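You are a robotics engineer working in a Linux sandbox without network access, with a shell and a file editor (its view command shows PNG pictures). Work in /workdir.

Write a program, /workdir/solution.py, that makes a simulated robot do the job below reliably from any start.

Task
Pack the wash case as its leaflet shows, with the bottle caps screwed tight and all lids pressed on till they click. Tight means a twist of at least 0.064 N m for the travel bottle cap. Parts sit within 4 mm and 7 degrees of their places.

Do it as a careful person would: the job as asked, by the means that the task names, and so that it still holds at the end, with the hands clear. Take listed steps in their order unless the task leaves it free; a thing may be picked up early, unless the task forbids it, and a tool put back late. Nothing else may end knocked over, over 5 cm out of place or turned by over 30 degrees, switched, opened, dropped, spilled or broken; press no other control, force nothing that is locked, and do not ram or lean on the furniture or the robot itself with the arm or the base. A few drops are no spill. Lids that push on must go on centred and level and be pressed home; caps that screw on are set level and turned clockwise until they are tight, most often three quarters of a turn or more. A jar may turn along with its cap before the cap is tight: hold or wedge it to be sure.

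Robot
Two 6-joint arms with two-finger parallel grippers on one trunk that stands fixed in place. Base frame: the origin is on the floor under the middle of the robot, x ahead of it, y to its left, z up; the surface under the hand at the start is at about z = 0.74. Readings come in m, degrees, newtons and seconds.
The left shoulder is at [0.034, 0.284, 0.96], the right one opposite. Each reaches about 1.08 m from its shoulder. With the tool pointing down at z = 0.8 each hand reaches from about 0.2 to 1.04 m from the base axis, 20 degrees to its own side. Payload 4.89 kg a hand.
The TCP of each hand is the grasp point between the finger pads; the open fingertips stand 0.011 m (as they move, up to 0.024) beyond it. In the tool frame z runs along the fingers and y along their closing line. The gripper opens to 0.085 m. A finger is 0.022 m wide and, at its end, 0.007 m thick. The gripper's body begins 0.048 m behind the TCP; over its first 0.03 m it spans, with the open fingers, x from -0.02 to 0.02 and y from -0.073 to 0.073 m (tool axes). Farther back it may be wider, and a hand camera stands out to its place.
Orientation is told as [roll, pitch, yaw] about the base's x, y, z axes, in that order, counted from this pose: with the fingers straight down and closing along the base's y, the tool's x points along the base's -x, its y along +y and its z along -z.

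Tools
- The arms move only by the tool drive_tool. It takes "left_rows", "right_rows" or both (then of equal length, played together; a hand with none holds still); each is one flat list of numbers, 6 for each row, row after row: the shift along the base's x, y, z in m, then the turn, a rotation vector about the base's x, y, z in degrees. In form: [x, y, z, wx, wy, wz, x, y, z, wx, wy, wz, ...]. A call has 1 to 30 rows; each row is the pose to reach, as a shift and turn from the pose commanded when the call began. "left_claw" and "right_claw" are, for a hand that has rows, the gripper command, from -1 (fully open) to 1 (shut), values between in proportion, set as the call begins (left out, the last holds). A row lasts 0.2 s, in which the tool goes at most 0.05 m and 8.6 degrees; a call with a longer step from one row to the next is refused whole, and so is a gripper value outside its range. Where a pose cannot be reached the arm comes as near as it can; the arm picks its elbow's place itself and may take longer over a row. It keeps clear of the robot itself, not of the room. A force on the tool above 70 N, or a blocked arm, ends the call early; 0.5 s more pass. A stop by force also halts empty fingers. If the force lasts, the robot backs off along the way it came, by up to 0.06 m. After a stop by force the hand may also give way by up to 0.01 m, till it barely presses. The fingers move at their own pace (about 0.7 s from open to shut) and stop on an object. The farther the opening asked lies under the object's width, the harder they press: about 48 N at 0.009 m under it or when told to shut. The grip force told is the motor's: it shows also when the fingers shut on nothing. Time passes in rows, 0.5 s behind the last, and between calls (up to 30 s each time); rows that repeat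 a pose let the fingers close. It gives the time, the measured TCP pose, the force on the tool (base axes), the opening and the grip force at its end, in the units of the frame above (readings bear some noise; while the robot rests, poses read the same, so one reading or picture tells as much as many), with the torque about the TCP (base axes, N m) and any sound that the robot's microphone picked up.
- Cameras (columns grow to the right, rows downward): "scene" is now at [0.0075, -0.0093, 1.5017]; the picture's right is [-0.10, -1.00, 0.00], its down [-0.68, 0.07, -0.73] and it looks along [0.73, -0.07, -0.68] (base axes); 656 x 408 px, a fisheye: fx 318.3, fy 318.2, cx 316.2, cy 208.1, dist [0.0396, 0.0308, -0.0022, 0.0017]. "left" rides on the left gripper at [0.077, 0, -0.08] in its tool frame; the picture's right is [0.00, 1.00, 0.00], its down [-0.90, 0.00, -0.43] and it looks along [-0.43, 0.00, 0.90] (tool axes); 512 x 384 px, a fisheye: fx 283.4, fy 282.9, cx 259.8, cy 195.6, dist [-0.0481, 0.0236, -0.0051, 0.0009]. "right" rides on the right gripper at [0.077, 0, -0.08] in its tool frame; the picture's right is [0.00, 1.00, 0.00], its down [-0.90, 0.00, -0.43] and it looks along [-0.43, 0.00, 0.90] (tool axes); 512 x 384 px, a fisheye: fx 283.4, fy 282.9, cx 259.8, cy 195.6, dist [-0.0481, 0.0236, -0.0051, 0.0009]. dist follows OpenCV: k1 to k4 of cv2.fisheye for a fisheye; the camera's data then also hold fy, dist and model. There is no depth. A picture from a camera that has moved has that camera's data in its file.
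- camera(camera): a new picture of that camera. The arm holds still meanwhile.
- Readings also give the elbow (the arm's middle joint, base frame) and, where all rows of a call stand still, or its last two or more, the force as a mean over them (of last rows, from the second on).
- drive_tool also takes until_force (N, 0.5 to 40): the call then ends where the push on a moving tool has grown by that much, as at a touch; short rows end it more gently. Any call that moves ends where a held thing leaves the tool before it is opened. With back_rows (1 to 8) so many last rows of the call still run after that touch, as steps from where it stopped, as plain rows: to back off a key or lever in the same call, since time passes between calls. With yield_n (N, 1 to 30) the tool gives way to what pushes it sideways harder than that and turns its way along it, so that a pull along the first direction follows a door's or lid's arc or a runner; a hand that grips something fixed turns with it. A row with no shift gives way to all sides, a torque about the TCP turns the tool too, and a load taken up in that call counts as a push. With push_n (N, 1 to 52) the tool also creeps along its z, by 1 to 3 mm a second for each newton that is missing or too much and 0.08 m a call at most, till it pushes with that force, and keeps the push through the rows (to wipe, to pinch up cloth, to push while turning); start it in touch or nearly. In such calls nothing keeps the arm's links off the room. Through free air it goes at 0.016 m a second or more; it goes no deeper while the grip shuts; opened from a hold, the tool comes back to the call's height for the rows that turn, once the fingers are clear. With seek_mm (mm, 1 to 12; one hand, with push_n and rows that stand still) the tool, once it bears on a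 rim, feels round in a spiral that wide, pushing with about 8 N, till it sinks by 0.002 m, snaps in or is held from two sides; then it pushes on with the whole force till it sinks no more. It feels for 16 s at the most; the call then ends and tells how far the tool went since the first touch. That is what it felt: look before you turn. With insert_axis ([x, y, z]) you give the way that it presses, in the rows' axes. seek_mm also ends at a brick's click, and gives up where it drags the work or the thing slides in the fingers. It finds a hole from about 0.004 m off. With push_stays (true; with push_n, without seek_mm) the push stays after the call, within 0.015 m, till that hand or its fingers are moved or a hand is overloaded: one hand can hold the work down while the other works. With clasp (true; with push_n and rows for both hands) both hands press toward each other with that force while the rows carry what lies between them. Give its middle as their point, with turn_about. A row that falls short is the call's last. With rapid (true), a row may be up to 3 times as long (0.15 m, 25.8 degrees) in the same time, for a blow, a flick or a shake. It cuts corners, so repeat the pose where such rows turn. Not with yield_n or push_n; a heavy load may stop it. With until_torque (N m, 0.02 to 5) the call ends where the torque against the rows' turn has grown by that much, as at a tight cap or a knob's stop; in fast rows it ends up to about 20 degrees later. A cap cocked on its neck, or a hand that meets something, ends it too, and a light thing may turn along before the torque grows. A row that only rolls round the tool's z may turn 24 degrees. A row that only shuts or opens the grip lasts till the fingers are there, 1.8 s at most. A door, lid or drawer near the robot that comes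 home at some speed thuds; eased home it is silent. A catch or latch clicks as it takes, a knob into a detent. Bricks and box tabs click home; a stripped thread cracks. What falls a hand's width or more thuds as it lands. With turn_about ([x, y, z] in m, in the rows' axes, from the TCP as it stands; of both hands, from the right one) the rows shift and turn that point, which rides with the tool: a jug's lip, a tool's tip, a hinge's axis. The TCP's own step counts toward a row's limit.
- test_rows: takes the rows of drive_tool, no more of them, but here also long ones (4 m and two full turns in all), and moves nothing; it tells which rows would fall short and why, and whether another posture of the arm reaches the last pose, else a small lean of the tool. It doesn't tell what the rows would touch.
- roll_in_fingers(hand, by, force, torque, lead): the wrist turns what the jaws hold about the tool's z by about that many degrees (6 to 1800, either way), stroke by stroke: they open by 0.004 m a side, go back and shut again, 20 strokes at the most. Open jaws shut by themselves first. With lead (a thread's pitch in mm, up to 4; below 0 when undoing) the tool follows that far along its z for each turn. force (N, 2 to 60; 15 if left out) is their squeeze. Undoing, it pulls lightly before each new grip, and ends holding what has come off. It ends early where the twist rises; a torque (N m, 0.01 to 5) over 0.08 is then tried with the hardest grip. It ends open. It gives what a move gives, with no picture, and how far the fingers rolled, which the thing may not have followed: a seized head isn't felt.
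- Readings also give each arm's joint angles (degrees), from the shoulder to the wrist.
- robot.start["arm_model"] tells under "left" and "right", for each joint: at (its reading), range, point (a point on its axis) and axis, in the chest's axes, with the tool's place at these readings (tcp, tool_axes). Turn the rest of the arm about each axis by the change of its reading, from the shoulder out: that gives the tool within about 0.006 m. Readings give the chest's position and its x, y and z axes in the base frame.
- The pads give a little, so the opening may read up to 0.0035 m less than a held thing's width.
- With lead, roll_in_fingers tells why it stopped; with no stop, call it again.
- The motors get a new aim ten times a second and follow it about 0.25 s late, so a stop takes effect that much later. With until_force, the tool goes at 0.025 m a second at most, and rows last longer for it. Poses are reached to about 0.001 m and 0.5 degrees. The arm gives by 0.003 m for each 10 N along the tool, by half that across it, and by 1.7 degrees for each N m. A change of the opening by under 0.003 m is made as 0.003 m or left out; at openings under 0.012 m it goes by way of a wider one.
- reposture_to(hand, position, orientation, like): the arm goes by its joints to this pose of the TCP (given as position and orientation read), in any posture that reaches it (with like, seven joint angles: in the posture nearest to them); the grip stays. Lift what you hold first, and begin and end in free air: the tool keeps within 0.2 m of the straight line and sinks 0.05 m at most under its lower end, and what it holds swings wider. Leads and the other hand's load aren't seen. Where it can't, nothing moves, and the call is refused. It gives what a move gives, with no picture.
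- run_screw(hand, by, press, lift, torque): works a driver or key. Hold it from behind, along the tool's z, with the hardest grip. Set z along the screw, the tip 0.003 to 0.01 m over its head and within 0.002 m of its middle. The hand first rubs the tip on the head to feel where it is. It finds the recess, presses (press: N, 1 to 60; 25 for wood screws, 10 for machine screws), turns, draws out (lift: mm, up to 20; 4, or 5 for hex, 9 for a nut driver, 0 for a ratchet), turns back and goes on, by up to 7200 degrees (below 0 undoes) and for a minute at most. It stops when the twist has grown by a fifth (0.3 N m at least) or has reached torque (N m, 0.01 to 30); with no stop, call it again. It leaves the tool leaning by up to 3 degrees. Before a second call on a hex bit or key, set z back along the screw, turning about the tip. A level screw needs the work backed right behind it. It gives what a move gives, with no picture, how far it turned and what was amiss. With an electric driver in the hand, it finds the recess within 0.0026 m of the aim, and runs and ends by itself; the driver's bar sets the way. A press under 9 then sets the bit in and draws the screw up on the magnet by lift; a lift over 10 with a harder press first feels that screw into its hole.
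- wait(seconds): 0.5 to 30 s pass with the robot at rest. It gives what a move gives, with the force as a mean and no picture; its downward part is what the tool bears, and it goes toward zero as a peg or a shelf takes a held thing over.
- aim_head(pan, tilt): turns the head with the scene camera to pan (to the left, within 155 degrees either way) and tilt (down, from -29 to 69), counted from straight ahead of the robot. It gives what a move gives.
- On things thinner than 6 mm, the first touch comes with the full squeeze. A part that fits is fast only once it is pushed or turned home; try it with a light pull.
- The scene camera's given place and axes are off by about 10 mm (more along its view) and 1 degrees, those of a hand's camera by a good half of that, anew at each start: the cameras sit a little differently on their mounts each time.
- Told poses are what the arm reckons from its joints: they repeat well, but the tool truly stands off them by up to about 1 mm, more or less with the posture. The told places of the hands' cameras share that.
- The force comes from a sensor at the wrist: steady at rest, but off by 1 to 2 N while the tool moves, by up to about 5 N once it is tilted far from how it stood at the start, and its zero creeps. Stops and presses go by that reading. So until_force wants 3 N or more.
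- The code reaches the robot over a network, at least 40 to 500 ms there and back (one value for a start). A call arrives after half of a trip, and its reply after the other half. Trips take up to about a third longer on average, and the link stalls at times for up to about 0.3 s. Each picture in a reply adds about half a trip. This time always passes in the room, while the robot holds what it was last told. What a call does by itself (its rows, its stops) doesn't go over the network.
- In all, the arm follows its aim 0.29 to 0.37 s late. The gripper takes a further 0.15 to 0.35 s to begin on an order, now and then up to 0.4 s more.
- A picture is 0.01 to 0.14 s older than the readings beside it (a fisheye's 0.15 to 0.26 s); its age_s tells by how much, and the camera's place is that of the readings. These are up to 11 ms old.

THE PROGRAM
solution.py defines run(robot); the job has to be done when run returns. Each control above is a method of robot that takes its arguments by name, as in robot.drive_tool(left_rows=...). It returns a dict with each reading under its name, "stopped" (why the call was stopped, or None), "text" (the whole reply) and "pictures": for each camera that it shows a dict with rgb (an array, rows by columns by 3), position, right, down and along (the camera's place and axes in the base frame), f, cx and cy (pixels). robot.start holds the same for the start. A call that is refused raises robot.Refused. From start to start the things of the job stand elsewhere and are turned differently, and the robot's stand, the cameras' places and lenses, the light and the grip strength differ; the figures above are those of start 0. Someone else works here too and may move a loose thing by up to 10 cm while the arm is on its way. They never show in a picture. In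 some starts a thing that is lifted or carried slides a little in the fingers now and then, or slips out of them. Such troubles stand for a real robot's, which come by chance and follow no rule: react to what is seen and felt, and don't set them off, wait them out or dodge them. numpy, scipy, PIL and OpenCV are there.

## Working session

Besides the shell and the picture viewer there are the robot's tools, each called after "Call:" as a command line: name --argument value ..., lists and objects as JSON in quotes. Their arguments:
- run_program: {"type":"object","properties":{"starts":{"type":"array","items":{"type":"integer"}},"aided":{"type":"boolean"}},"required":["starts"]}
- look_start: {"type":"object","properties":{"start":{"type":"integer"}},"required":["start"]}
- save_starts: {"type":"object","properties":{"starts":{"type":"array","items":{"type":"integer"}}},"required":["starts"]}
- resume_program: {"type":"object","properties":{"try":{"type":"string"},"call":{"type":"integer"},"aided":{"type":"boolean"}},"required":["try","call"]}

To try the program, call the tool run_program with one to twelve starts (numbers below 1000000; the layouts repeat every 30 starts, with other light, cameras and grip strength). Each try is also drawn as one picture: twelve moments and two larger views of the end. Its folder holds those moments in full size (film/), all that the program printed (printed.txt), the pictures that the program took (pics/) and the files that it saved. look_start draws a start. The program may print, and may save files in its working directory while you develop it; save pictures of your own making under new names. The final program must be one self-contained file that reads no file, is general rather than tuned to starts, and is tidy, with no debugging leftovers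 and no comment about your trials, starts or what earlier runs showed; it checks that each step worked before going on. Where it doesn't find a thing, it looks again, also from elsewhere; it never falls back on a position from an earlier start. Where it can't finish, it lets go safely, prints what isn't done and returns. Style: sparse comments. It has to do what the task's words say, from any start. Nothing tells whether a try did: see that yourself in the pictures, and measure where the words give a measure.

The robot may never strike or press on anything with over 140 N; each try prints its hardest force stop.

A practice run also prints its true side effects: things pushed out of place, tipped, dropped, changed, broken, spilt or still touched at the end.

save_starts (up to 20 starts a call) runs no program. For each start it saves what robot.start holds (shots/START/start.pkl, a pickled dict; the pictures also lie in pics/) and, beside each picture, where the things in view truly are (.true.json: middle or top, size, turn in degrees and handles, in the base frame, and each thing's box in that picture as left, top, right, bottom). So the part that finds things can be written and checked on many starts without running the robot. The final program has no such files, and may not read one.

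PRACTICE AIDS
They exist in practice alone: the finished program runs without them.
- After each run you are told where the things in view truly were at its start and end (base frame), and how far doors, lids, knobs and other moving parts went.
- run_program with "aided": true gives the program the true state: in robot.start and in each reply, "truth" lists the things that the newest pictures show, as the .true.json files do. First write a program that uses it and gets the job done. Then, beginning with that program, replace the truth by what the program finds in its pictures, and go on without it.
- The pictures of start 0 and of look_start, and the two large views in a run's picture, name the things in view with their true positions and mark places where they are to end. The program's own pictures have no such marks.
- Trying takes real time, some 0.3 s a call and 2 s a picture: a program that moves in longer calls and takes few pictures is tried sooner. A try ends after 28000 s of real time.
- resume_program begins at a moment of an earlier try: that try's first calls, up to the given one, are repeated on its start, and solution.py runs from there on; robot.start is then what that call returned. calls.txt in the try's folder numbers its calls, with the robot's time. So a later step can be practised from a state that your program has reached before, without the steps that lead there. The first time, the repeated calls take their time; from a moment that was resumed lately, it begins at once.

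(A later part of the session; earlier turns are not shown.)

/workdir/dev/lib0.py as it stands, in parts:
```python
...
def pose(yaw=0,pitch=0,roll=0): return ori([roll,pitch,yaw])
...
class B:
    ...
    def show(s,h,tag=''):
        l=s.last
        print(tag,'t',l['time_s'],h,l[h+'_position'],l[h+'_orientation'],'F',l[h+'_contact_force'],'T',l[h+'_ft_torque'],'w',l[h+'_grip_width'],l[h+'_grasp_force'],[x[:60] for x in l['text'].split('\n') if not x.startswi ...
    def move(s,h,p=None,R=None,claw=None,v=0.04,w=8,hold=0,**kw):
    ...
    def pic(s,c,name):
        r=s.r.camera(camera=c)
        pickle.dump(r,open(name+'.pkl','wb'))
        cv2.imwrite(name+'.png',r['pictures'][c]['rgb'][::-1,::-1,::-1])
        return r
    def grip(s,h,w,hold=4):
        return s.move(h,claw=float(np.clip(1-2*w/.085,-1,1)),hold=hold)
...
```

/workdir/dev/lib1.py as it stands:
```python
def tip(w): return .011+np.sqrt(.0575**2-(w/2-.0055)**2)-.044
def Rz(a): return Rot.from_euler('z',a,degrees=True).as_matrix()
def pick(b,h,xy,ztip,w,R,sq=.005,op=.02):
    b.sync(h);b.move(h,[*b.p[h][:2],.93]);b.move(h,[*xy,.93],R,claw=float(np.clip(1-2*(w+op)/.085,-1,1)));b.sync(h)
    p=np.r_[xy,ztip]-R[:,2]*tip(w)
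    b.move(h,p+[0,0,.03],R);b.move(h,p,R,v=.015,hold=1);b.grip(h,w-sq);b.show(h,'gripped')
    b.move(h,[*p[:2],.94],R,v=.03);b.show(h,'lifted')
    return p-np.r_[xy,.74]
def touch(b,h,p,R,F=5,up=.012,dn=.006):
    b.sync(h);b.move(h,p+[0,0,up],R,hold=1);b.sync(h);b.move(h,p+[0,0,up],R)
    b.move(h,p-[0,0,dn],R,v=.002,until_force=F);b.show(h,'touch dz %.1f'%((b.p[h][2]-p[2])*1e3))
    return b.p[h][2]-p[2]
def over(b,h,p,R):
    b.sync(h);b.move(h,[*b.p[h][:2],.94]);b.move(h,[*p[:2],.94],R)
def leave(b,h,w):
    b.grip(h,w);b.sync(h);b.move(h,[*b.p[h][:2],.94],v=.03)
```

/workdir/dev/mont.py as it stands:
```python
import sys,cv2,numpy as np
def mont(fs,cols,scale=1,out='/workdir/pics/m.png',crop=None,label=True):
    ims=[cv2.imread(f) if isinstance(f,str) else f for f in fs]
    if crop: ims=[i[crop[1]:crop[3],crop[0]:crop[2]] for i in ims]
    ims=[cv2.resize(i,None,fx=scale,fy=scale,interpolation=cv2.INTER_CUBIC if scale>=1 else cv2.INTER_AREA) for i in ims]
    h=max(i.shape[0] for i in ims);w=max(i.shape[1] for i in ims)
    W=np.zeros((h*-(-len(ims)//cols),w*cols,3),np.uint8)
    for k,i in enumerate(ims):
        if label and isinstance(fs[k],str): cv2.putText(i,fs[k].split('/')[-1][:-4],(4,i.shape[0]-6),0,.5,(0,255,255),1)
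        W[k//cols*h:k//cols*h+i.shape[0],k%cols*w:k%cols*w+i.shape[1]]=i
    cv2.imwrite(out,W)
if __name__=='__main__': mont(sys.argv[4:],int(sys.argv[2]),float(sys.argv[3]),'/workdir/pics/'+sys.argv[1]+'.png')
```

```bash
cd /workdir; cat runs/013_start0/printed.txt | cut -c1-230 | head -70
```

```text
touch dz -0.2 t 132.7 left [0.7536, 0.0136, 0.828] [0.0, 0.0, 0.0] F [0.3, -0.4, 1.1] T [0.05, 0.04, -0.01] w 0.0 37.6 ['stopped in row 6 (left hand): the force on the tool changed ']
push 5 t 134.3 left [0.7538, 0.0135, 0.8279] [0.0, -0.1, 0.0] F [-0.1, -0.2, 4.8] T [0.06, 0.06, -0.01] w 0.0 37.7 []
      cream pot lid [0.754, 0.013, 0.796] 3.0 0 [0.788, 0.804]
push 10 t 136.1 left [0.7541, 0.0134, 0.8278] [0.0, -0.1, 0.0] F [-1.5, 0.4, 10.1] T [0.11, 0.09, -0.01] w 0.0 38.4 []
      cream pot lid [0.754, 0.013, 0.796] 3.0 0 [0.788, 0.804]
push 15 t 137.9 left [0.7543, 0.0131, 0.8277] [0.0, -0.1, 0.0] F [-2.8, 1.3, 14.4] T [0.1, 0.17, -0.02] w 0.0 38.4 []
      cream pot lid [0.754, 0.013, 0.796] 3.0 0 [0.788, 0.804]
push 20 t 139.7 left [0.7543, 0.0131, 0.8275] [0.0, -0.1, 0.0] F [-3.9, 2.0, 19.6] T [0.1, 0.21, -0.02] w 0.0 38.3 []
      cream pot lid [0.755, 0.013, 0.796] 3.0 0 [0.788, 0.804]
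push 25 t 141.4 left [0.7544, 0.013, 0.8274] [0.0, -0.1, 0.0] F [-5.5, 2.6, 25.6] T [0.13, 0.25, -0.02] w 0.0 38.5 []
      cream pot lid [0.755, 0.013, 0.796] 3.0 0 [0.788, 0.804]
push 30 t 143.2 left [0.7545, 0.0132, 0.8266] [0.0, -0.1, -0.1] F [-6.6, 3.5, 29.3] T [0.13, 0.31, -0.03] w 0.0 37.8 ['heard: snap']
      cream pot lid [0.754, 0.013, 0.795] 3.0 0 [0.787, 0.803]
push 35 t 145.0 left [0.7545, 0.0132, 0.8265] [0.0, -0.2, -0.1] F [-7.7, 4.0, 35.0] T [0.14, 0.37, -0.03] w 0.0 37.5 []
      cream pot lid [0.754, 0.013, 0.795] 3.0 0 [0.787, 0.803]
push 40 t 146.8 left [0.7545, 0.0132, 0.8265] [0.0, -0.2, -0.1] F [-8.9, 4.6, 38.5] T [0.15, 0.36, -0.03] w 0.0 37.8 []
      cream pot lid [0.754, 0.013, 0.795] 3.0 0 [0.787, 0.803]
push 45 t 148.6 left [0.7545, 0.0132, 0.8264] [0.0, -0.2, -0.1] F [-10.3, 5.4, 44.2] T [0.17, 0.44, -0.03] w 0.0 37.9 []
      cream pot lid [0.754, 0.013, 0.795] 3.0 0 [0.787, 0.803]
      cream pot lid [0.754, 0.013, 0.795] 3.0 0 [0.787, 0.803]
gripped t 163.3 right [0.6478, -0.1243, 0.7677] [0.0, 0.0, 53.6] F [-1.4, 0.4, 4.0] T [-0.05, -0.12, 0.01] w 0.0728 18.1 []
lifted t 165.2 right [0.6481, -0.1248, 0.9404] [0.0, 0.0, 53.6] F [-0.2, 0.1, -0.3] T [-0.04, -0.03, 0.01] w 0.0728 17.5 []
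      wash case [0.784, -0.006, 0.757] -90.0 0 [0.74, 0.774]
      travel soap dish [0.752, -0.06, 0.921] -90.0 0 [0.911, 0.93]
touch dz 2.6 t 173.1 right [0.7545, -0.0596, 0.7942] [0.1, -0.1, 0.0] F [-0.8, 0.6, 0.5] T [-0.12, -0.06, -0.01] w 0.0728 18.2 ['stopped in row 9 (right hand): the force on the tool changed']
      wash case [0.785, -0.006, 0.757] -90.0 0 [0.74, 0.774]
      travel soap dish [0.754, -0.06, 0.775] -90.0 0 [0.766, 0.785]
touch dz 2.5 t 177.4 right [0.7537, -0.0595, 0.7941] [0.1, -0.1, 0.0] F [-0.7, 0.2, 1.2] T [-0.08, -0.04, 0.0] w 0.0728 18.5 ['stopped in row 9 (right hand): the force on the tool changed']
      wash case [0.785, -0.006, 0.757] -90.0 0 [0.74, 0.774]
      travel soap dish [0.753, -0.06, 0.775] -90.0 0 [0.766, 0.785]
touch dz 2.4 t 181.8 right [0.7529, -0.0596, 0.794] [0.1, -0.1, 0.0] F [0.1, 0.8, 0.6] T [-0.12, 0.01, 0.01] w 0.0728 18.3 ['stopped in row 9 (right hand): the force on the tool changed']
      wash case [0.784, -0.006, 0.757] -90.0 0 [0.74, 0.774]
      travel soap dish [0.753, -0.06, 0.775] -90.0 0 [0.766, 0.785]
      wash case [0.784, -0.006, 0.757] -90.0 0 [0.74, 0.774]
      night cream pot [0.754, 0.014, 0.779] 7.0 0 [0.765, 0.793]
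      travel soap dish [0.753, -0.06, 0.775] -90.0 0 [0.766, 0.785]
      cream pot lid [0.754, 0.014, 0.795] 3.0 0 [0.787, 0.803]
gripped t 194.1 right [0.7592, -0.1839, 0.7756] [-0.1, 0.3, 62.1] F [-1.0, 0.2, 1.2] T [-0.04, -0.03, 0.02] w 0.0619 18.2 []
lifted t 195.9 right [0.759, -0.1842, 0.9397] [0.0, 0.3, 62.0] F [0.7, -0.3, -0.9] T [0.01, 0.09, 0.0] w 0.0619 18.0 []
      guest soap [0.754, -0.059, 0.917] -90.0 0 [0.905, 0.929]
touch dz 3.2 t 203.8 right [0.7537, -0.0596, 0.8067] [-0.3, 0.2, 0.2] F [-0.3, 0.1, 0.8] T [-0.02, -0.08, -0.02] w 0.0619 18.4 ['stopped in row 7 (right hand): the force on the tool changed']
      travel soap dish [0.753, -0.06, 0.775] -90.0 0 [0.766, 0.785]
      guest soap [0.754, -0.06, 0.783] -90.0 0 [0.771, 0.795]
      travel soap dish [0.753, -0.06, 0.775] -90.0 0 [0.766, 0.785]
      guest soap [0.754, -0.06, 0.783] -90.0 0 [0.771, 0.795]
gripped t 216.9 right [0.6411, -0.4579, 0.7661] [-0.4, -0.2, 55.0] F [-0.6, 0.6, 0.6] T [-0.06, -0.08, 0.01] w 0.0801 23.4 []
lifted t 218.8 right [0.6413, -0.4581, 0.9397] [-0.2, 0.0, 55.0] F [0.1, 0.8, 0.0] T [-0.12, 0.0, -0.01] w 0.0801 23.1 []
      soap dish lid [0.753, -0.059, 0.925] 90.0 0 [0.913, 0.936]
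touch dz 7.1 t 226.9 right [0.7561, -0.0593, 0.8111] [-0.3, -0.2, 0.0] F [0.3, 0.0, 0.5] T [-0.03, 0.03, 0.02] w 0.0801 23.6 ['stopped in row 6 (right hand): the force on the tool changed']
      travel soap dish [0.753, -0.06, 0.775] -90.0 0 [0.766, 0.785]
      soap dish lid [0.756, -0.06, 0.796] 90.0 0 [0.785, 0.807]
touch dz 7.1 t 230.8 right [0.7553, -0.06, 0.8111] [-0.4, -0.2, 0.0] F [-0.3, 0.5, 0.4] T [-0.09, -0.04, 0.01] w 0.0801 23.2 ['stopped in row 6 (right hand): the force on the tool changed']
      travel soap dish [0.753, -0.06, 0.775] -90.0 0 [0.766, 0.785]
      soap dish lid [0.755, -0.06, 0.796] 90.0 0 [0.785, 0.807]
touch dz 7.4 t 234.6 right [0.7547, -0.059, 0.8114] [0.1, -0.3, 0.0] F [-1.1, 0.7, 1.2] T [-0.12, -0.18, -0.01] w 0.0801 23.1 ['stopped in row 6 (right hand): the force on the tool changed']
      travel soap dish [0.753, -0.06, 0.775] -90.0 0 [0.766, 0.785]
      soap dish lid [0.755, -0.059, 0.796] 90.0 0 [0.785, 0.808]
touch dz 7.1 t 238.5 right [0.7533, -0.0598, 0.8111] [-0.3, -0.1, 0.0] F [0.5, 0.7, 1.1] T [-0.13, 0.08, 0.02] w 0.0801 23.6 ['stopped in row 6 (right hand): the force on the tool changed']
      travel soap dish [0.753, -0.06, 0.775] -90.0 0 [0.766, 0.785]
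      soap dish lid [0.753, -0.06, 0.796] 90.0 0 [0.785, 0.807]
      travel soap dish [0.753, -0.06, 0.775] -90.0 0 [0.766, 0.785]
      soap dish lid [0.752, -0.06, 0.79] 90.0 0 [0.779, 0.801]
touch dz 1.4 t 249.1 right [0.7531, -0.0595, 0.8256] [-0.2, 0.1, 0.0] F [0.2, 0.2, 1.3] T [-0.02, 0.04, 0.03] w 0.0 37.6 ['stopped in row 6 (right hand): the force on the tool changed']
push 5 t 250.8 right [0.7532, -0.0594, 0.8254] [-0.2, 0.0, 0.0] F [-0.1, 0.2, 4.8] T [-0.05, 0.05, 0.02] w 0.0 37.7 []
      soap dish lid [0.753, -0.06, 0.79] 90.0 0 [0.779, 0.801]
push 10 t 252.5 right [0.7537, -0.0591, 0.8252] [-0.2, 0.0, 0.0] F [-1.2, -0.6, 10.3] T [-0.01, 0.04, 0.02] w 0.0 38.1 []
      soap dish lid [0.753, -0.06, 0.79] 90.0 0 [0.779, 0.801]
push 15 t 254.3 right [0.7539, -0.059, 0.825] [-0.2, -0.1, 0.0] F [-3.0, -1.4, 16.2] T [-0.07, 0.14, 0.02] w 0.0 38.2 []
      soap dish lid [0.754, -0.06, 0.79] 90.0 0 [0.779, 0.801]
push 20 t 256.1 right [0.754, -0.0589, 0.8249] [-0.2, -0.2, 0.0] F [-1.9, -1.1, 19.7] T [-0.13, 0.12, 0.03] w 0.0 38.1 []
```

```bash
cd /workdir; cat > dev/e11.py <<'EOF'
def run(robot):
    b=B(robot);h='right'
    def T(*n):
        r=robot.camera(camera=h)
        for t in r['truth']:
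            if t['name'] in n: print('     ',*[v for k,v in t.items() if k not in('size','box')])
    c=(.784,-.0055,-90.)
    b.move(h,[.831,-.367,.94],pose(-76),claw=.2);b.pic(h,'a0')
    b.move(h,[.831,-.367,.885],pose(-76),hold=2);b.pic(h,'a1')
    b.move(h,[.831,-.367,.858],pose(-76),v=.01,hold=1);b.grip(h,0);b.show(h,'grip');b.pic(h,'a2')
    b.move(h,[.831,-.367,.99],v=.02,hold=2);b.show(h,'up');T('wash case lid');b.pic(h,'a3')
    b.move(h,[.784,-.0055,.99],pose(-90),hold=2);T('wash case lid');b.pic(h,'a4')
    b.move(h,[.784,-.0055,.93],pose(-90),v=.02,hold=2);T('wash case lid');b.pic(h,'a5')
    p=np.array([.784,-.0055,.858+.025])
    for d in (.004,.003,.002,.001,0):touch(b,h,p+[d,0,0],pose(-90),up=.015);T('wash case lid','wash case')
    b.pic(h,'a6')
    for F in (5,10,15,20,25,30,35,40,45,50):
        b.move(h,hold=4,push_n=F);b.show(h,'push %d'%F);T('wash case lid')
    b.pic(h,'a7')
    leave(b,h,.04);T('wash case lid','wash case')
EOF
cat dev/lib0.py dev/lib1.py dev/e11.py > solution.py; tail -3 runs/013_start0/calls.txt; python3 dev/mont.py m 2 1.6 runs/013_start0/a[0-3].png
```

```text
223 266.6 s drive_tool
224 266.6 s camera
225 266.8 s camera
```

View /workdir/pics/m.png

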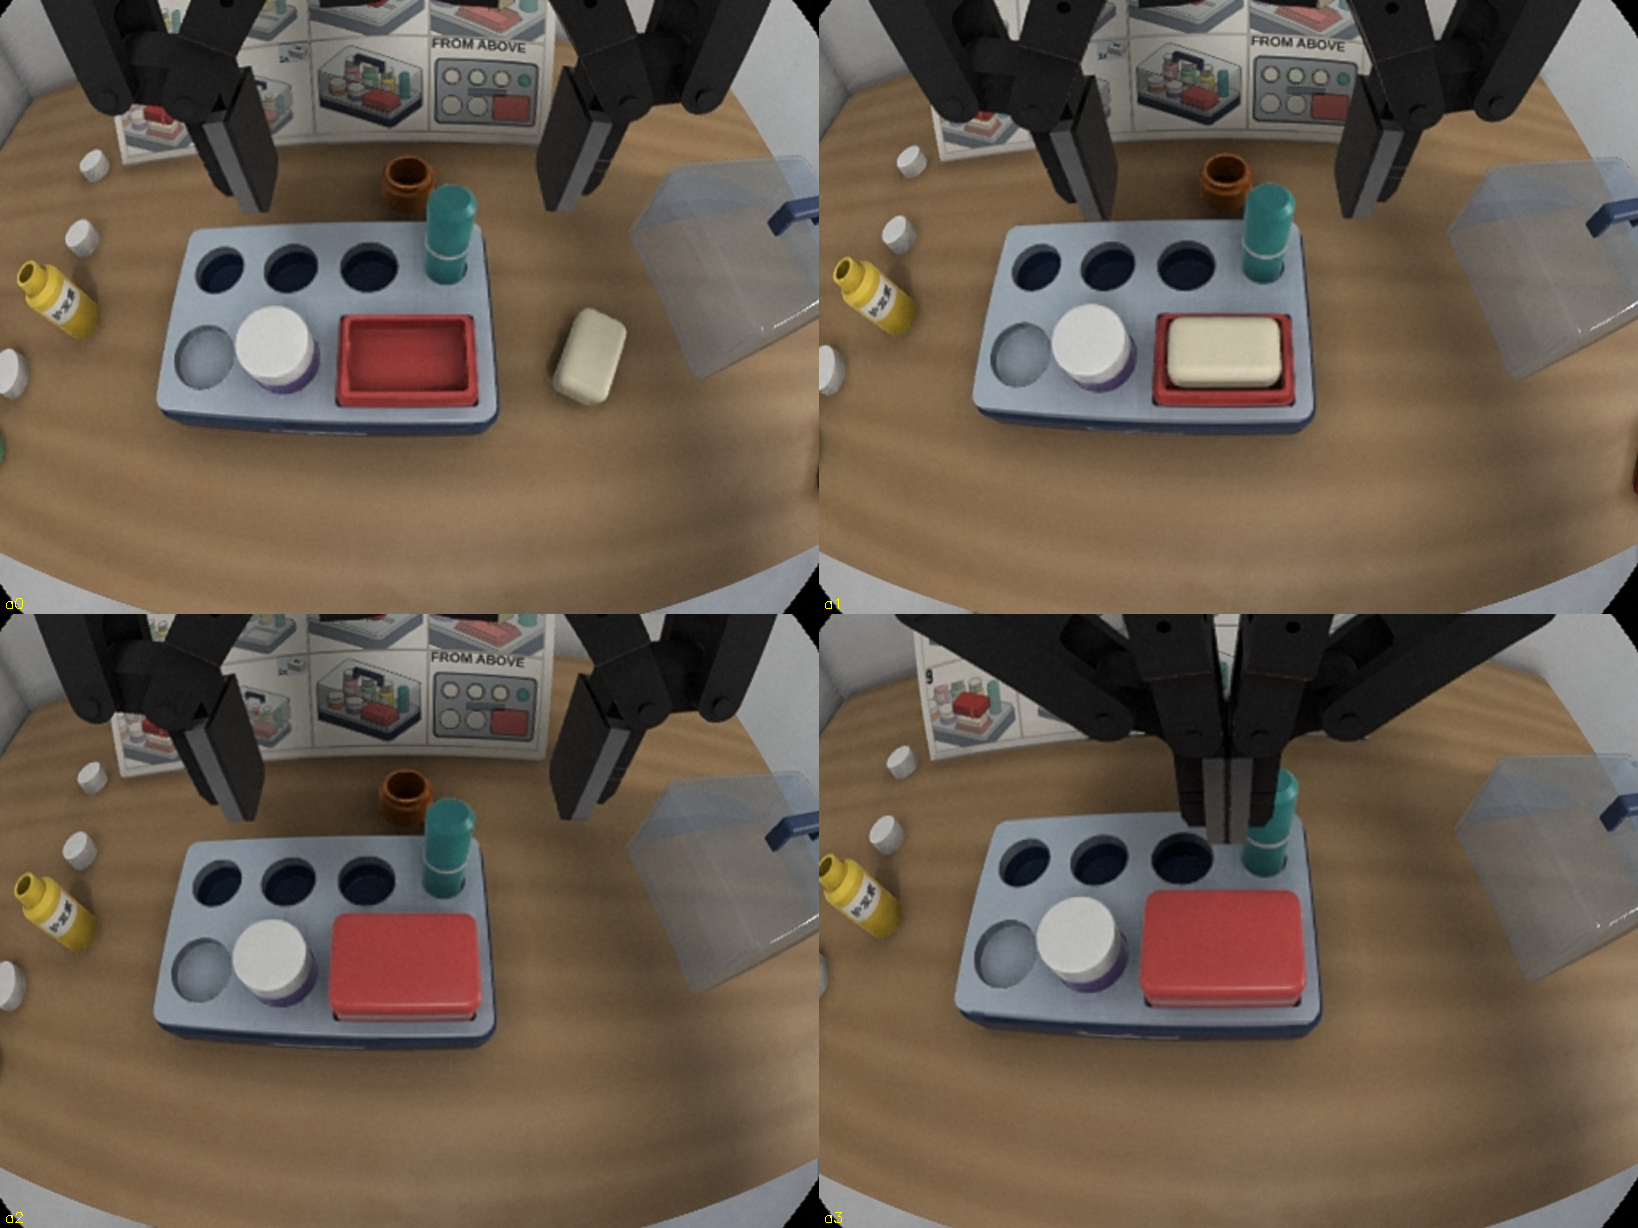

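Call:
resume_program --try "runs/013_start0" --call 223 --aided true

```text
start 0: the program ran to its end; ended at 327 s after 61 calls; force stops 0; side effects: none; picture: runs/014_start0/film.png
truly, at the start (base frame, m): wash case middle [0.785, -0.006, 0.757], turned -90.0 degrees; shampoo bottle middle [0.778, 0.37, 0.781], turned 18.0 degrees; shower gel bottle middle [0.663, 0.305, 0.781], turned 177.0 degrees; conditioner bottle middle [0.791, 0.211, 0.781], turned -25.0 degrees; day cream pot middle [0.904, -0.062, 0.754], turned 149.0 degrees; night cream pot middle [0.629, 0.149, 0.754], turned 4.0 degrees; toothbrush tube middle [0.881, 0.166, 0.789], turned 10.0 degrees; travel soap dish middle [0.648, -0.125, 0.749], turned -36.0 degrees; guest soap middle [0.759, -0.184, 0.752], turned -28.0 degrees; travel bottle cap middle [0.87, 0.24, 0.75], turned 54.0 degrees; travel bottle cap middle [0.677, 0.41, 0.75], turned -146.0 degrees; travel bottle cap middle [0.966, 0.27, 0.75], turned -97.0 degrees; cream pot lid middle [0.651, -0.002, 0.748], turned 0.0 degrees; cream pot lid middle [0.735, 0.291, 0.748], turned -94.0 degrees; soap dish lid middle [0.641, -0.458, 0.751], turned 145.0 degrees; wash case lid middle [0.831, -0.367, 0.797], turned 104.0 degrees
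truly, at the end (base frame, m): wash case middle [0.785, -0.005, 0.757], turned -90.0 degrees; shampoo bottle middle [0.778, 0.37, 0.781], turned 18.0 degrees; shower gel bottle middle [0.663, 0.305, 0.781], turned 177.0 degrees; conditioner bottle middle [0.791, 0.211, 0.781], turned -25.0 degrees; day cream pot middle [0.904, -0.062, 0.754], turned 149.0 degrees; night cream pot middle [0.755, 0.014, 0.779], turned 7.0 degrees; toothbrush tube middle [0.818, -0.083, 0.794], turned -79.0 degrees; travel soap dish middle [0.754, -0.059, 0.775], turned -90.0 degrees; guest soap middle [0.756, -0.059, 0.783], turned -90.0 degrees; travel bottle cap middle [0.87, 0.24, 0.75], turned 54.0 degrees; travel bottle cap middle [0.966, 0.27, 0.75], turned -97.0 degrees; cream pot lid middle [0.755, 0.014, 0.795], turned 3.0 degrees; cream pot lid middle [0.735, 0.291, 0.748], turned -94.0 degrees; soap dish lid middle [0.754, -0.059, 0.789], turned 90.0 degrees; wash case lid middle [0.785, -0.005, 0.821], turned 90.0 degrees; wash case leaflet middle [1.061, 0.02, 0.873], turned -90.0 degrees
     wash case [0.784, -0.005, 0.757] -90.0 0 [0.74, 0.774]
      wash case lid [0.785, -0.005, 0.823] 90.0 1 [0.765, 0.881]
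touch dz 0.1 t 304.2 right [0.7846, -0.0057, 0.8831] [0.4, -0.1, -89.7] F [-1.5, -0.3, 1.1] T [0.05, -0.18, 0.0] w 0.0137 47.9 ['stopped in row 11 (right hand): the force on the tool change']
      wash case [0.784, -0.005, 0.757] -90.0 0 [0.74, 0.774]
      wash case lid [0.785, -0.005, 0.822] 90.0 0 [0.765, 0.879]
push 5 t 306.1 right [0.7845, -0.0057, 0.883] [0.4, -0.1, -89.7] F [-1.1, -0.4, 3.7] T [0.05, -0.11, -0.01] w 0.0137 48.2 []
      wash case lid [0.785, -0.005, 0.822] 90.0 0 [0.765, 0.879]
push 10 t 307.9 right [0.7845, -0.0056, 0.883] [0.4, -0.1, -89.7] F [-1.7, -0.5, 6.9] T [-0.01, -0.08, -0.01] w 0.0137 47.2 []
      wash case lid [0.785, -0.005, 0.822] 90.0 0 [0.765, 0.879]
push 15 t 309.7 right [0.7846, -0.0055, 0.8829] [0.4, -0.1, -89.7] F [-2.9, -1.1, 12.7] T [-0.03, -0.04, 0.0] w 0.0137 47.5 []
      wash case lid [0.785, -0.005, 0.822] 90.0 0 [0.765, 0.879]
push 20 t 311.5 right [0.7846, -0.0055, 0.8829] [0.4, -0.1, -89.7] F [-3.2, -1.3, 18.2] T [-0.08, 0.11, -0.01] w 0.0137 47.1 []
      wash case lid [0.785, -0.005, 0.822] 90.0 0 [0.765, 0.879]
push 25 t 313.3 right [0.7846, -0.0054, 0.8828] [0.4, -0.1, -89.7] F [-4.3, -2.1, 23.2] T [-0.06, 0.15, 0.0] w 0.0137 47.9 []
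      wash case lid [0.785, -0.005, 0.822] 90.0 0 [0.765, 0.879]
push 30 t 315.1 right [0.7848, -0.0054, 0.8827] [0.3, -0.2, -89.7] F [-4.9, -2.4, 28.7] T [-0.09, 0.25, -0.01] w 0.0137 47.7 []
      wash case lid [0.785, -0.005, 0.822] 90.0 0 [0.765, 0.879]
push 35 t 316.9 right [0.7843, -0.0054, 0.8818] [0.5, -0.1, -89.7] F [-6.5, -3.1, 33.9] T [-0.15, 0.24, 0.0] w 0.0137 47.9 ['heard: snap']
      wash case lid [0.785, -0.005, 0.821] 90.0 0 [0.764, 0.878]
push 40 t 318.6 right [0.7843, -0.0054, 0.8818] [0.6, -0.1, -89.7] F [-7.0, -3.8, 37.4] T [-0.11, 0.24, 0.01] w 0.0137 48.2 []
      wash case lid [0.785, -0.005, 0.821] 90.0 0 [0.764, 0.878]
push 45 t 320.4 right [0.7843, -0.0054, 0.8818] [0.7, -0.1, -89.7] F [-8.7, -4.0, 44.2] T [-0.19, 0.27, 0.0] w 0.0137 47.5 []
      wash case lid [0.785, -0.005, 0.821] 90.0 0 [0.764, 0.878]
push 50 t 322.2 right [0.7843, -0.0054, 0.8817] [0.7, -0.1, -89.7] F [-9.7, -4.9, 47.7] T [-0.12, 0.23, -0.01] w 0.0137 46.9 []
      wash case lid [0.785, -0.005, 0.821] 90.0 0 [0.764, 0.878]
      wash case [0.785, -0.005, 0.757] -90.0 0 [0.74, 0.774]
      wash case lid [0.785, -0.005, 0.821] 90.0 0 [0.764, 0.878]
```

```bash
cd /workdir; cat runs/014_start0/printed.txt | cut -c1-230 | head -24;  python3 dev/mont.py m 3 1.2 runs/014_start0/a[0-7].png
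```

```text
grip t 274.6 right [0.8309, -0.3672, 0.8579] [0.2, -0.1, -75.8] F [-0.3, 0.3, 0.2] T [0.09, 0.01, 0.06] w 0.0137 47.5 []
up t 277.2 right [0.8309, -0.3673, 0.9897] [0.2, -0.1, -75.9] F [-0.3, -0.1, -1.6] T [0.01, -0.02, 0.0] w 0.0137 47.2 []
      wash case lid [0.831, -0.367, 0.929] 104.0 0 [0.872, 0.986]
      wash case lid [0.784, -0.005, 0.929] 90.0 0 [0.871, 0.986]
      wash case lid [0.784, -0.005, 0.869] 90.0 0 [0.811, 0.926]
touch dz 8.0 t 286.6 right [0.7886, -0.0054, 0.891] [-0.4, -0.2, -90.3] F [-0.8, -0.4, 0.6] T [0.15, 0.06, 0.06] w 0.0137 47.6 ['stopped in row 7 (right hand): the force on the tool changed']
      wash case [0.784, -0.006, 0.757] -90.0 0 [0.74, 0.774]
      wash case lid [0.788, -0.006, 0.83] 90.0 1 [0.772, 0.888]
touch dz 8.6 t 290.5 right [0.7875, -0.0059, 0.8916] [0.0, 0.1, -90.2] F [0.2, -0.6, -0.9] T [-0.04, 0.12, -0.01] w 0.0137 47.9 ['stopped in row 6 (right hand): the force on the tool changed']
      wash case [0.784, -0.006, 0.757] -90.0 0 [0.74, 0.774]
      wash case lid [0.787, -0.006, 0.831] 90.0 0 [0.773, 0.889]
touch dz 7.9 t 294.5 right [0.7862, -0.0051, 0.8909] [-0.3, 0.0, -90.2] F [-0.7, -0.3, -1.9] T [0.01, -0.11, -0.02] w 0.0137 48.0 ['stopped in row 7 (right hand): the force on the tool changed']
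      wash case [0.784, -0.006, 0.757] -90.0 0 [0.74, 0.774]
      wash case lid [0.786, -0.005, 0.83] 90.0 1 [0.772, 0.888]
touch dz 0.6 t 299.4 right [0.785, -0.0058, 0.8836] [0.0, 0.3, -89.7] F [-0.9, 0.8, 0.9] T [-0.21, -0.2, 0.0] w 0.0137 48.2 ['stopped in row 11 (right hand): the force on the tool change']
      wash case [0.784, -0.005, 0.757] -90.0 0 [0.74, 0.774]
      wash case lid [0.785, -0.005, 0.823] 90.0 1 [0.765, 0.881]
touch dz 0.1 t 304.2 right [0.7846, -0.0057, 0.8831] [0.4, -0.1, -89.7] F [-1.5, -0.3, 1.1] T [0.05, -0.18, 0.0] w 0.0137 47.9 ['stopped in row 11 (right hand): the force on the tool change']
      wash case [0.784, -0.005, 0.757] -90.0 0 [0.74, 0.774]
      wash case lid [0.785, -0.005, 0.822] 90.0 0 [0.765, 0.879]
push 5 t 306.1 right [0.7845, -0.0057, 0.883] [0.4, -0.1, -89.7] F [-1.1, -0.4, 3.7] T [0.05, -0.11, -0.01] w 0.0137 48.2 []
      wash case lid [0.785, -0.005, 0.822] 90.0 0 [0.765, 0.879]
push 10 t 307.9 right [0.7845, -0.0056, 0.883] [0.4, -0.1, -89.7] F [-1.7, -0.5, 6.9] T [-0.01, -0.08, -0.01] w 0.0137 47.2 []
      wash case lid [0.785, -0.005, 0.822] 90.0 0 [0.765, 0.879]
```

View /workdir/pics/m.png

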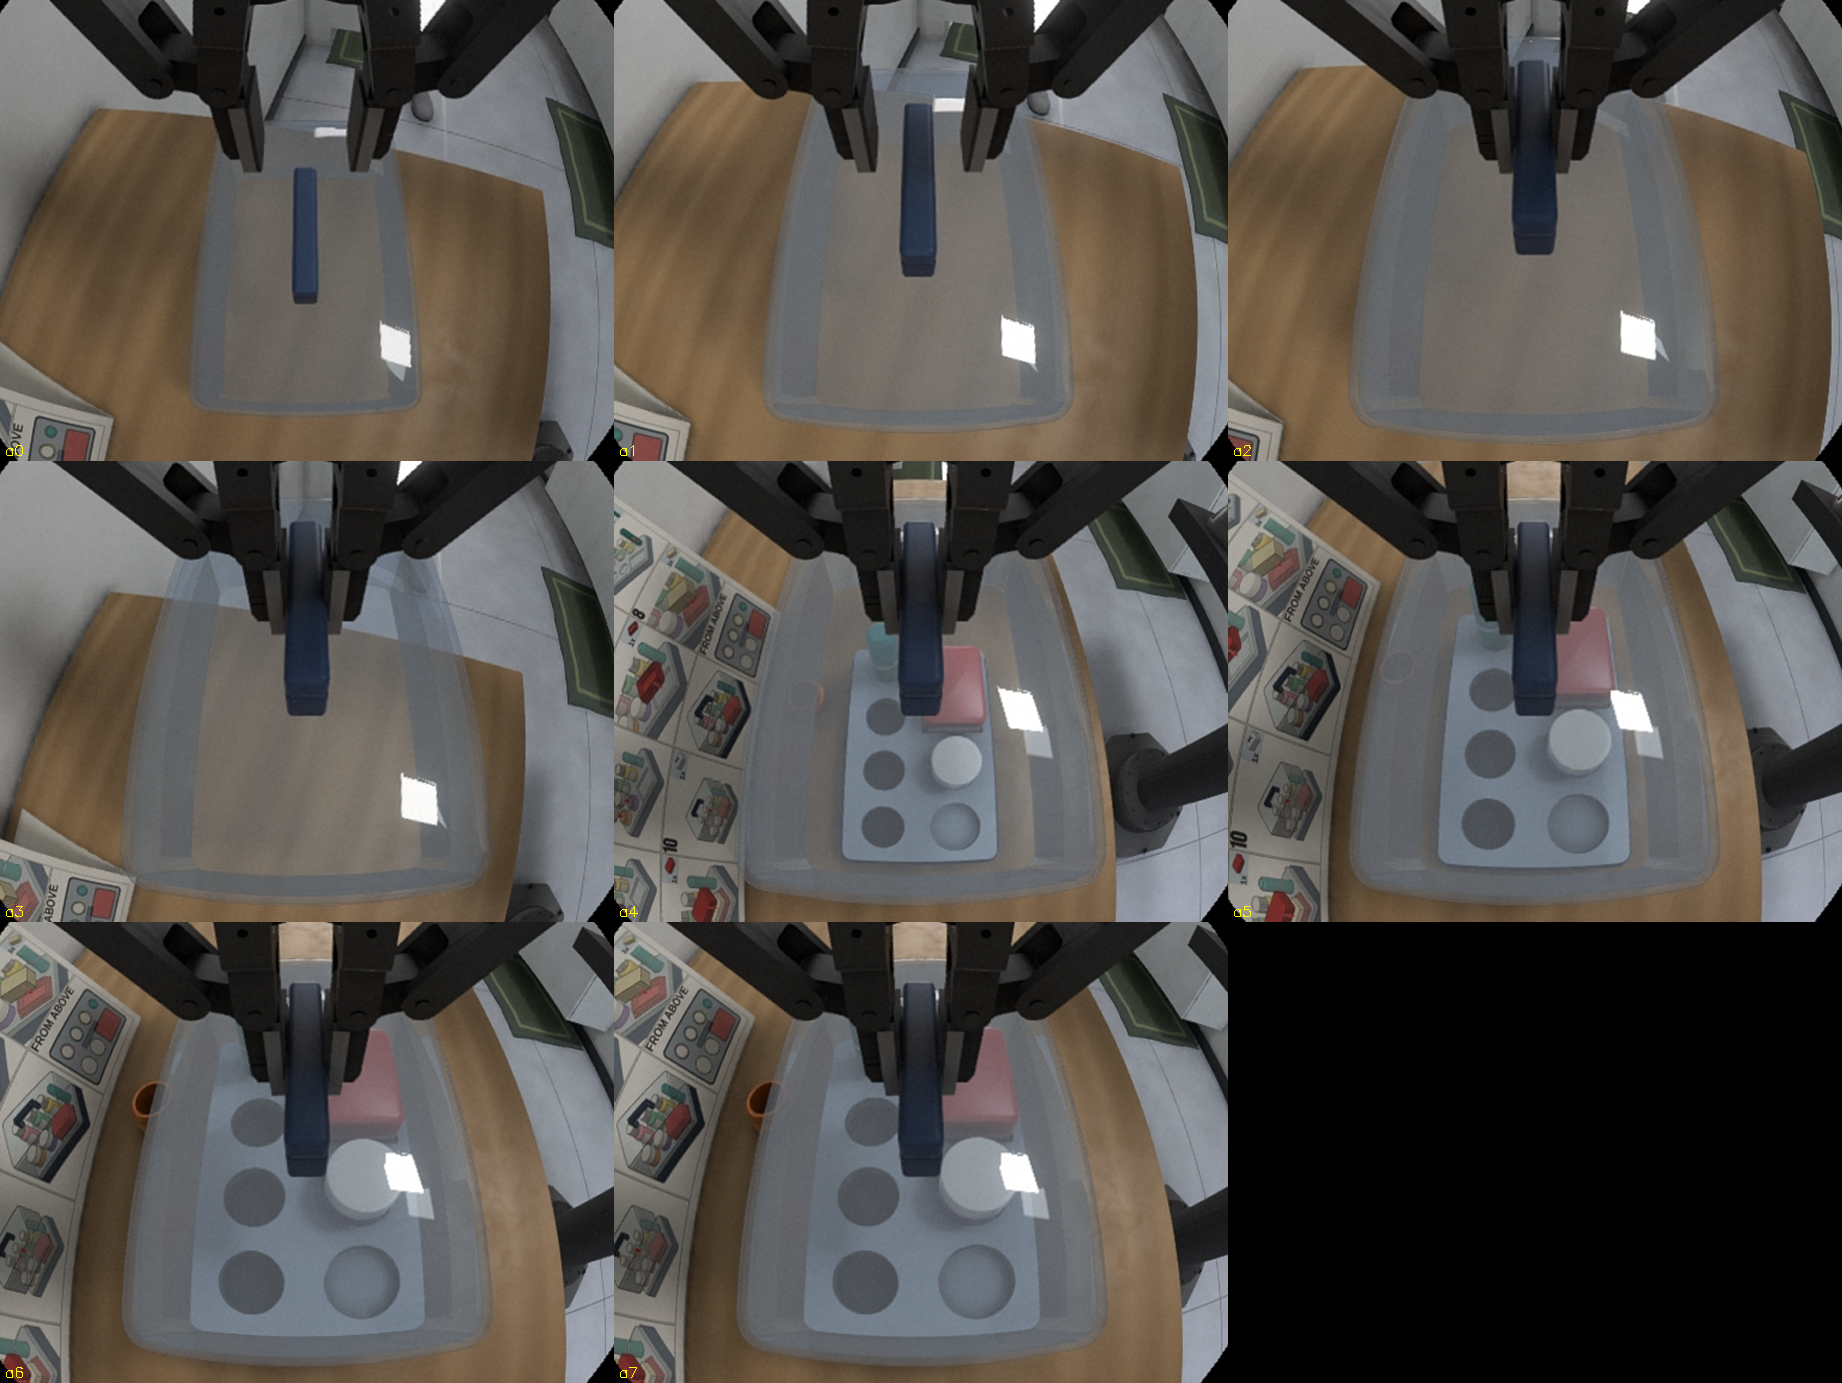

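```bash
cd /workdir; cat > dev/reach.py <<'EOF'
import json,glob,numpy as np
def things(s):
    T=[]
    for f in glob.glob(f'/workdir/shots/{s}/pics/*.true.json'):
        for t in json.load(open(f))['things']:
            if not any(u['name']==t['name'] and u['centre']==t['centre'] for u in T):T.append(t)
    return T
if __name__=='__main__':
  for s in range(30):
    T=things(s);c=[t for t in T if t['name']=='wash case'][0];a=np.radians(c['yaw'])
    S=np.array([(-74.2,32.3),(-22.1,32.3),(30.1,32.3),(79.4,32.4),(-74.2,-31.1),(-19.1,-31.1),(54.1,-31.1),(0,0)])/1e3
    P=S@np.array([[np.cos(a),np.sin(a)],[-np.sin(a),np.cos(a)]])+c['centre'][:2]
    r=lambda P,k:np.hypot(P[...,0]-.06,P[...,1]-.42*k)*1e3
    far=[(t['name'][:9],int(r(np.array(t['centre']),1)),int(r(np.array(t['centre']),-1))) for t in T if min(r(np.array(t['centre']),1),r(np.array(t['centre']),-1))>905]
    lf=[(t['centre'],t['yaw']) for t in T if 'leaf' in t['name']]
    print(s,len(T),int(c['yaw']),'L',r(P,1).astype(int),'R',r(P,-1).astype(int),far,lf)
EOF
python3 dev/reach.py
```

```text
0 16 -90 L [835 858 884 910 777 804 843 840] R [901 873 849 828 848 817 781 834] [('day cream', 971, 916), ('travel bo', 918, 1138)] []
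1 16 -88 L [853 878 905 933 797 825 867 861] R [908 884 861 843 854 826 794 845] [] []
2 16 147 L [792 740 689 640 803 749 678 724] R [870 852 837 825 929 911 892 876] [] []
3 16 -73 L [843 879 917 954 797 838 894 873] R [892 880 871 866 831 818 805 844] [('toothbrus', 938, 1226)] []
4 16 -88 L [822 846 872 898 765 792 832 828] R [914 887 863 842 861 831 796 848] [('travel bo', 934, 1239), ('travel bo', 908, 984)] []
5 16 -175 L [874 829 784 742 846 796 731 794] R [945 899 854 811 976 928 867 896] [('shampoo b', 967, 921), ('night cre', 941, 1176)] []
6 16 -90 L [843 866 891 918 786 812 851 848] R [911 884 860 839 859 828 792 845] [('shampoo b', 951, 945)] []
7 16 -90 L [858 880 906 932 800 826 865 863] R [919 893 869 848 866 836 801 854] [('shampoo b', 914, 1205), ('travel bo', 914, 1155)] []
8 16 168 L [912 862 812 766 896 842 771 831] R [900 860 821 786 941 900 850 865] [('shampoo b', 908, 1148)] []
9 16 180 L [920 873 827 785 894 843 777 839] R [933 887 842 800 964 917 857 885] [] []
10 16 175 L [945 896 847 801 927 874 804 865] R [ 986  943  901  862 1022  979  922  944] [('condition', 954, 1206)] []
11 16 -19 L [703 754 806 854 718 771 842 782] R [781 810 841 872 728 761 808 797] [('condition', 916, 966)] []
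12 16 -86 L [826 852 881 910 771 801 844 837] R [902 878 856 838 848 820 788 839] [('shower ge', 912, 1142)] []
13 16 -90 L [851 877 905 933 796 825 867 861] R [875 850 827 808 821 792 759 811] [] []
14 16 -88 L [901 920 942 965 842 864 897 900] R [1023  997  973  952  969  940  905  958] [('cream pot', 1029, 1337)] []
15 16 -92 L [915 937 961 986 857 882 919 918] R [939 914 891 872 885 857 824 875] [('wash case', 1162, 909)] []
16 16 -92 L [836 856 879 903 777 800 836 837] R [922 893 866 842 871 839 799 854] [('travel bo', 964, 936), ('travel bo', 961, 1022)] []
17 16 89 L [ 977  949  922  899 1030 1001  967  965] R [837 856 878 900 897 916 945 894] [('shower ge', 955, 1229), ('travel bo', 1004, 1219)] []
18 16 -90 L [829 852 878 904 772 798 837 835] R [901 874 849 827 849 818 781 835] [('shampoo b', 938, 1171), ('night cre', 905, 969)] []
19 16 -52 L [692 738 785 830 664 715 783 744] R [852 851 852 856 789 787 791 819] [('travel bo', 950, 1288)] []
20 16 -179 L [954 910 867 827 923 874 811 874] R [898 850 802 758 924 875 811 843] [('shower ge', 1024, 1300)] []
21 16 -91 L [839 861 886 911 781 806 844 843] R [906 878 852 830 854 822 785 839] [('cream pot', 938, 958)] []
22 16 -91 L [880 906 934 962 825 854 896 890] R [874 850 828 810 819 792 760 811] [('travel bo', 930, 963)] []
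23 16 -90 L [851 877 905 933 796 825 867 861] R [875 850 827 808 821 792 759 811] [] []
24 16 -53 L [ 921  973 1025 1075  920  975 1048  994] R [607 630 656 684 549 576 618 613] [('travel bo', 1139, 971), ('travel bo', 1287, 958)] []
25 16 -101 L [820 833 850 868 758 774 800 809] R [901 865 830 800 857 817 767 826] [] []
26 16 -91 L [856 880 906 932 799 826 865 862] R [896 870 845 825 843 813 778 831] [('shower ge', 939, 1227), ('condition', 910, 1043)] []
27 16 86 L [877 852 828 809 932 907 877 870] R [791 818 847 876 847 873 912 857] [('condition', 964, 1214)] []
28 16 -4 L [805 852 899 944 836 884 948 886] R [806 849 893 936 771 819 883 851] [] []
29 16 -171 L [849 804 760 719 820 771 706 769] R [964 917 871 827 993 945 882 913] [('travel bo', 940, 944)] []
```

```bash
cd /workdir; python3 dev/mont.py m 5 0.6 $(for s in 1 2 3 5 8 9 10 11 14 15 17 19 20 21 22 24 25 27 28 29; do echo shots/$s/pics/000_scene.png; done); python3 - <<'EOF'
import pickle,numpy as np
for s in range(0,30,2):
    d=pickle.load(open(f'/workdir/shots/{s}/start.pkl','rb'));print(s,d['left_position'],d['left_orientation'],d['right_position'],d['right_orientation'],d['head pan, tilt'])
r=pickle.load(open('/workdir/runs/014_start0/a4.pkl','rb'));print([t for t in r['truth'] if 'leaf' in t['name']])
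import glob
for f in glob.glob('/workdir/runs/0*/*.pkl'):
    r=pickle.load(open(f,'rb'))
    x=[t for t in r.get('truth',[]) if 'leaf' in t['name']]
    if x: print(f,x);break
import scipy,cv2;print(scipy.__version__,cv2.__version__,np.__version__)
EOF
```

```text
0 [0.525, 0.1945, 1.0313] [0.0, 0.1, 0.0] [0.5601, -0.2342, 0.9857] [0.0, 0.0, 0.0] [-5.7, 42.9]
2 [0.6085, 0.4685, 1.0901] [0.0, 0.0, 0.0] [0.56, -0.019, 1.0227] [0.1, 0.0, -0.1] [7.7, 44.5]
4 [0.6277, 0.3146, 1.0488] [0.0, 0.0, 0.0] [0.6113, -0.2048, 1.038] [0.0, 0.0, 0.0] [3.0, 54.8]
6 [0.5093, 0.2339, 1.0888] [0.0, 0.0, 0.0] [0.5275, -0.1889, 1.0677] [0.1, -0.1, 0.0] [2.0, 44.3]
8 [0.6129, 0.2883, 1.0534] [-0.1, 0.1, 0.1] [0.5958, -0.2133, 1.065] [0.0, 0.0, 0.0] [2.6, 53.3]
10 [0.5921, 0.3006, 1.0065] [0.0, 0.1, 0.0] [0.5448, -0.1311, 1.0892] [0.0, -0.1, 0.0] [4.0, 43.3]
12 [0.4891, 0.2735, 1.0284] [0.0, 0.0, -0.1] [0.5335, -0.1717, 1.076] [0.0, 0.0, 0.0] [3.5, 45.8]
14 [0.5092, 0.4422, 1.0457] [0.0, 0.1, -0.1] [0.5551, -0.0814, 1.016] [0.0, 0.0, 0.0] [7.2, 44.3]
16 [0.633, 0.2101, 1.038] [0.0, -0.1, 0.0] [0.5282, -0.188, 1.0359] [-0.1, 0.0, 0.1] [0.9, 45.3]
18 [0.4901, 0.2717, 1.0882] [0.0, 0.0, 0.0] [0.5343, -0.169, 1.0863] [0.0, 0.0, 0.1] [-6.4, 45.6]
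20 [0.5669, 0.3366, 0.9998] [0.0, 0.0, 0.0] [0.5557, -0.0749, 1.0806] [0.1, 0.0, 0.0] [2.5, 43.7]
22 [0.6412, 0.1675, 1.0322] [0.1, -0.1, 0.0] [0.7114, -0.3131, 1.0224] [0.0, 0.0, 0.0] [-0.4, 29.7]
24 [0.5939, -0.0197, 1.004] [0.0, 0.0, 0.0] [0.3809, -0.4699, 0.9901] [0.0, 0.1, 0.1] [-44.6, 23.6]
26 [0.6808, 0.4071, 1.033] [0.0, 0.0, 0.0] [0.5518, -0.0992, 1.0247] [0.1, 0.0, 0.0] [-0.1, 42.5]
28 [0.4948, 0.2642, 1.0941] [0.0, 0.0, -0.1] [0.5663, -0.2159, 1.0204] [-0.2, -0.1, 0.0] [-10.1, 47.5]
[{'name': 'wash case leaflet', 'centre': [1.061, 0.02, 0.873], 'size': [0.42, 0.193, 0.265], 'yaw': -90.0, 'tilt': 0, 'foot_top_z': [0.74, 1.005]}]
/workdir/runs/014_start0/a2.pkl [{'name': 'wash case leaflet', 'centre': [1.061, 0.02, 0.873], 'size': [0.42, 0.193, 0.265], 'yaw': -90.0, 'tilt': 0, 'foot_top_z': [0.74, 1.005]}]
1.16.1 4.12.0 2.3.5
```

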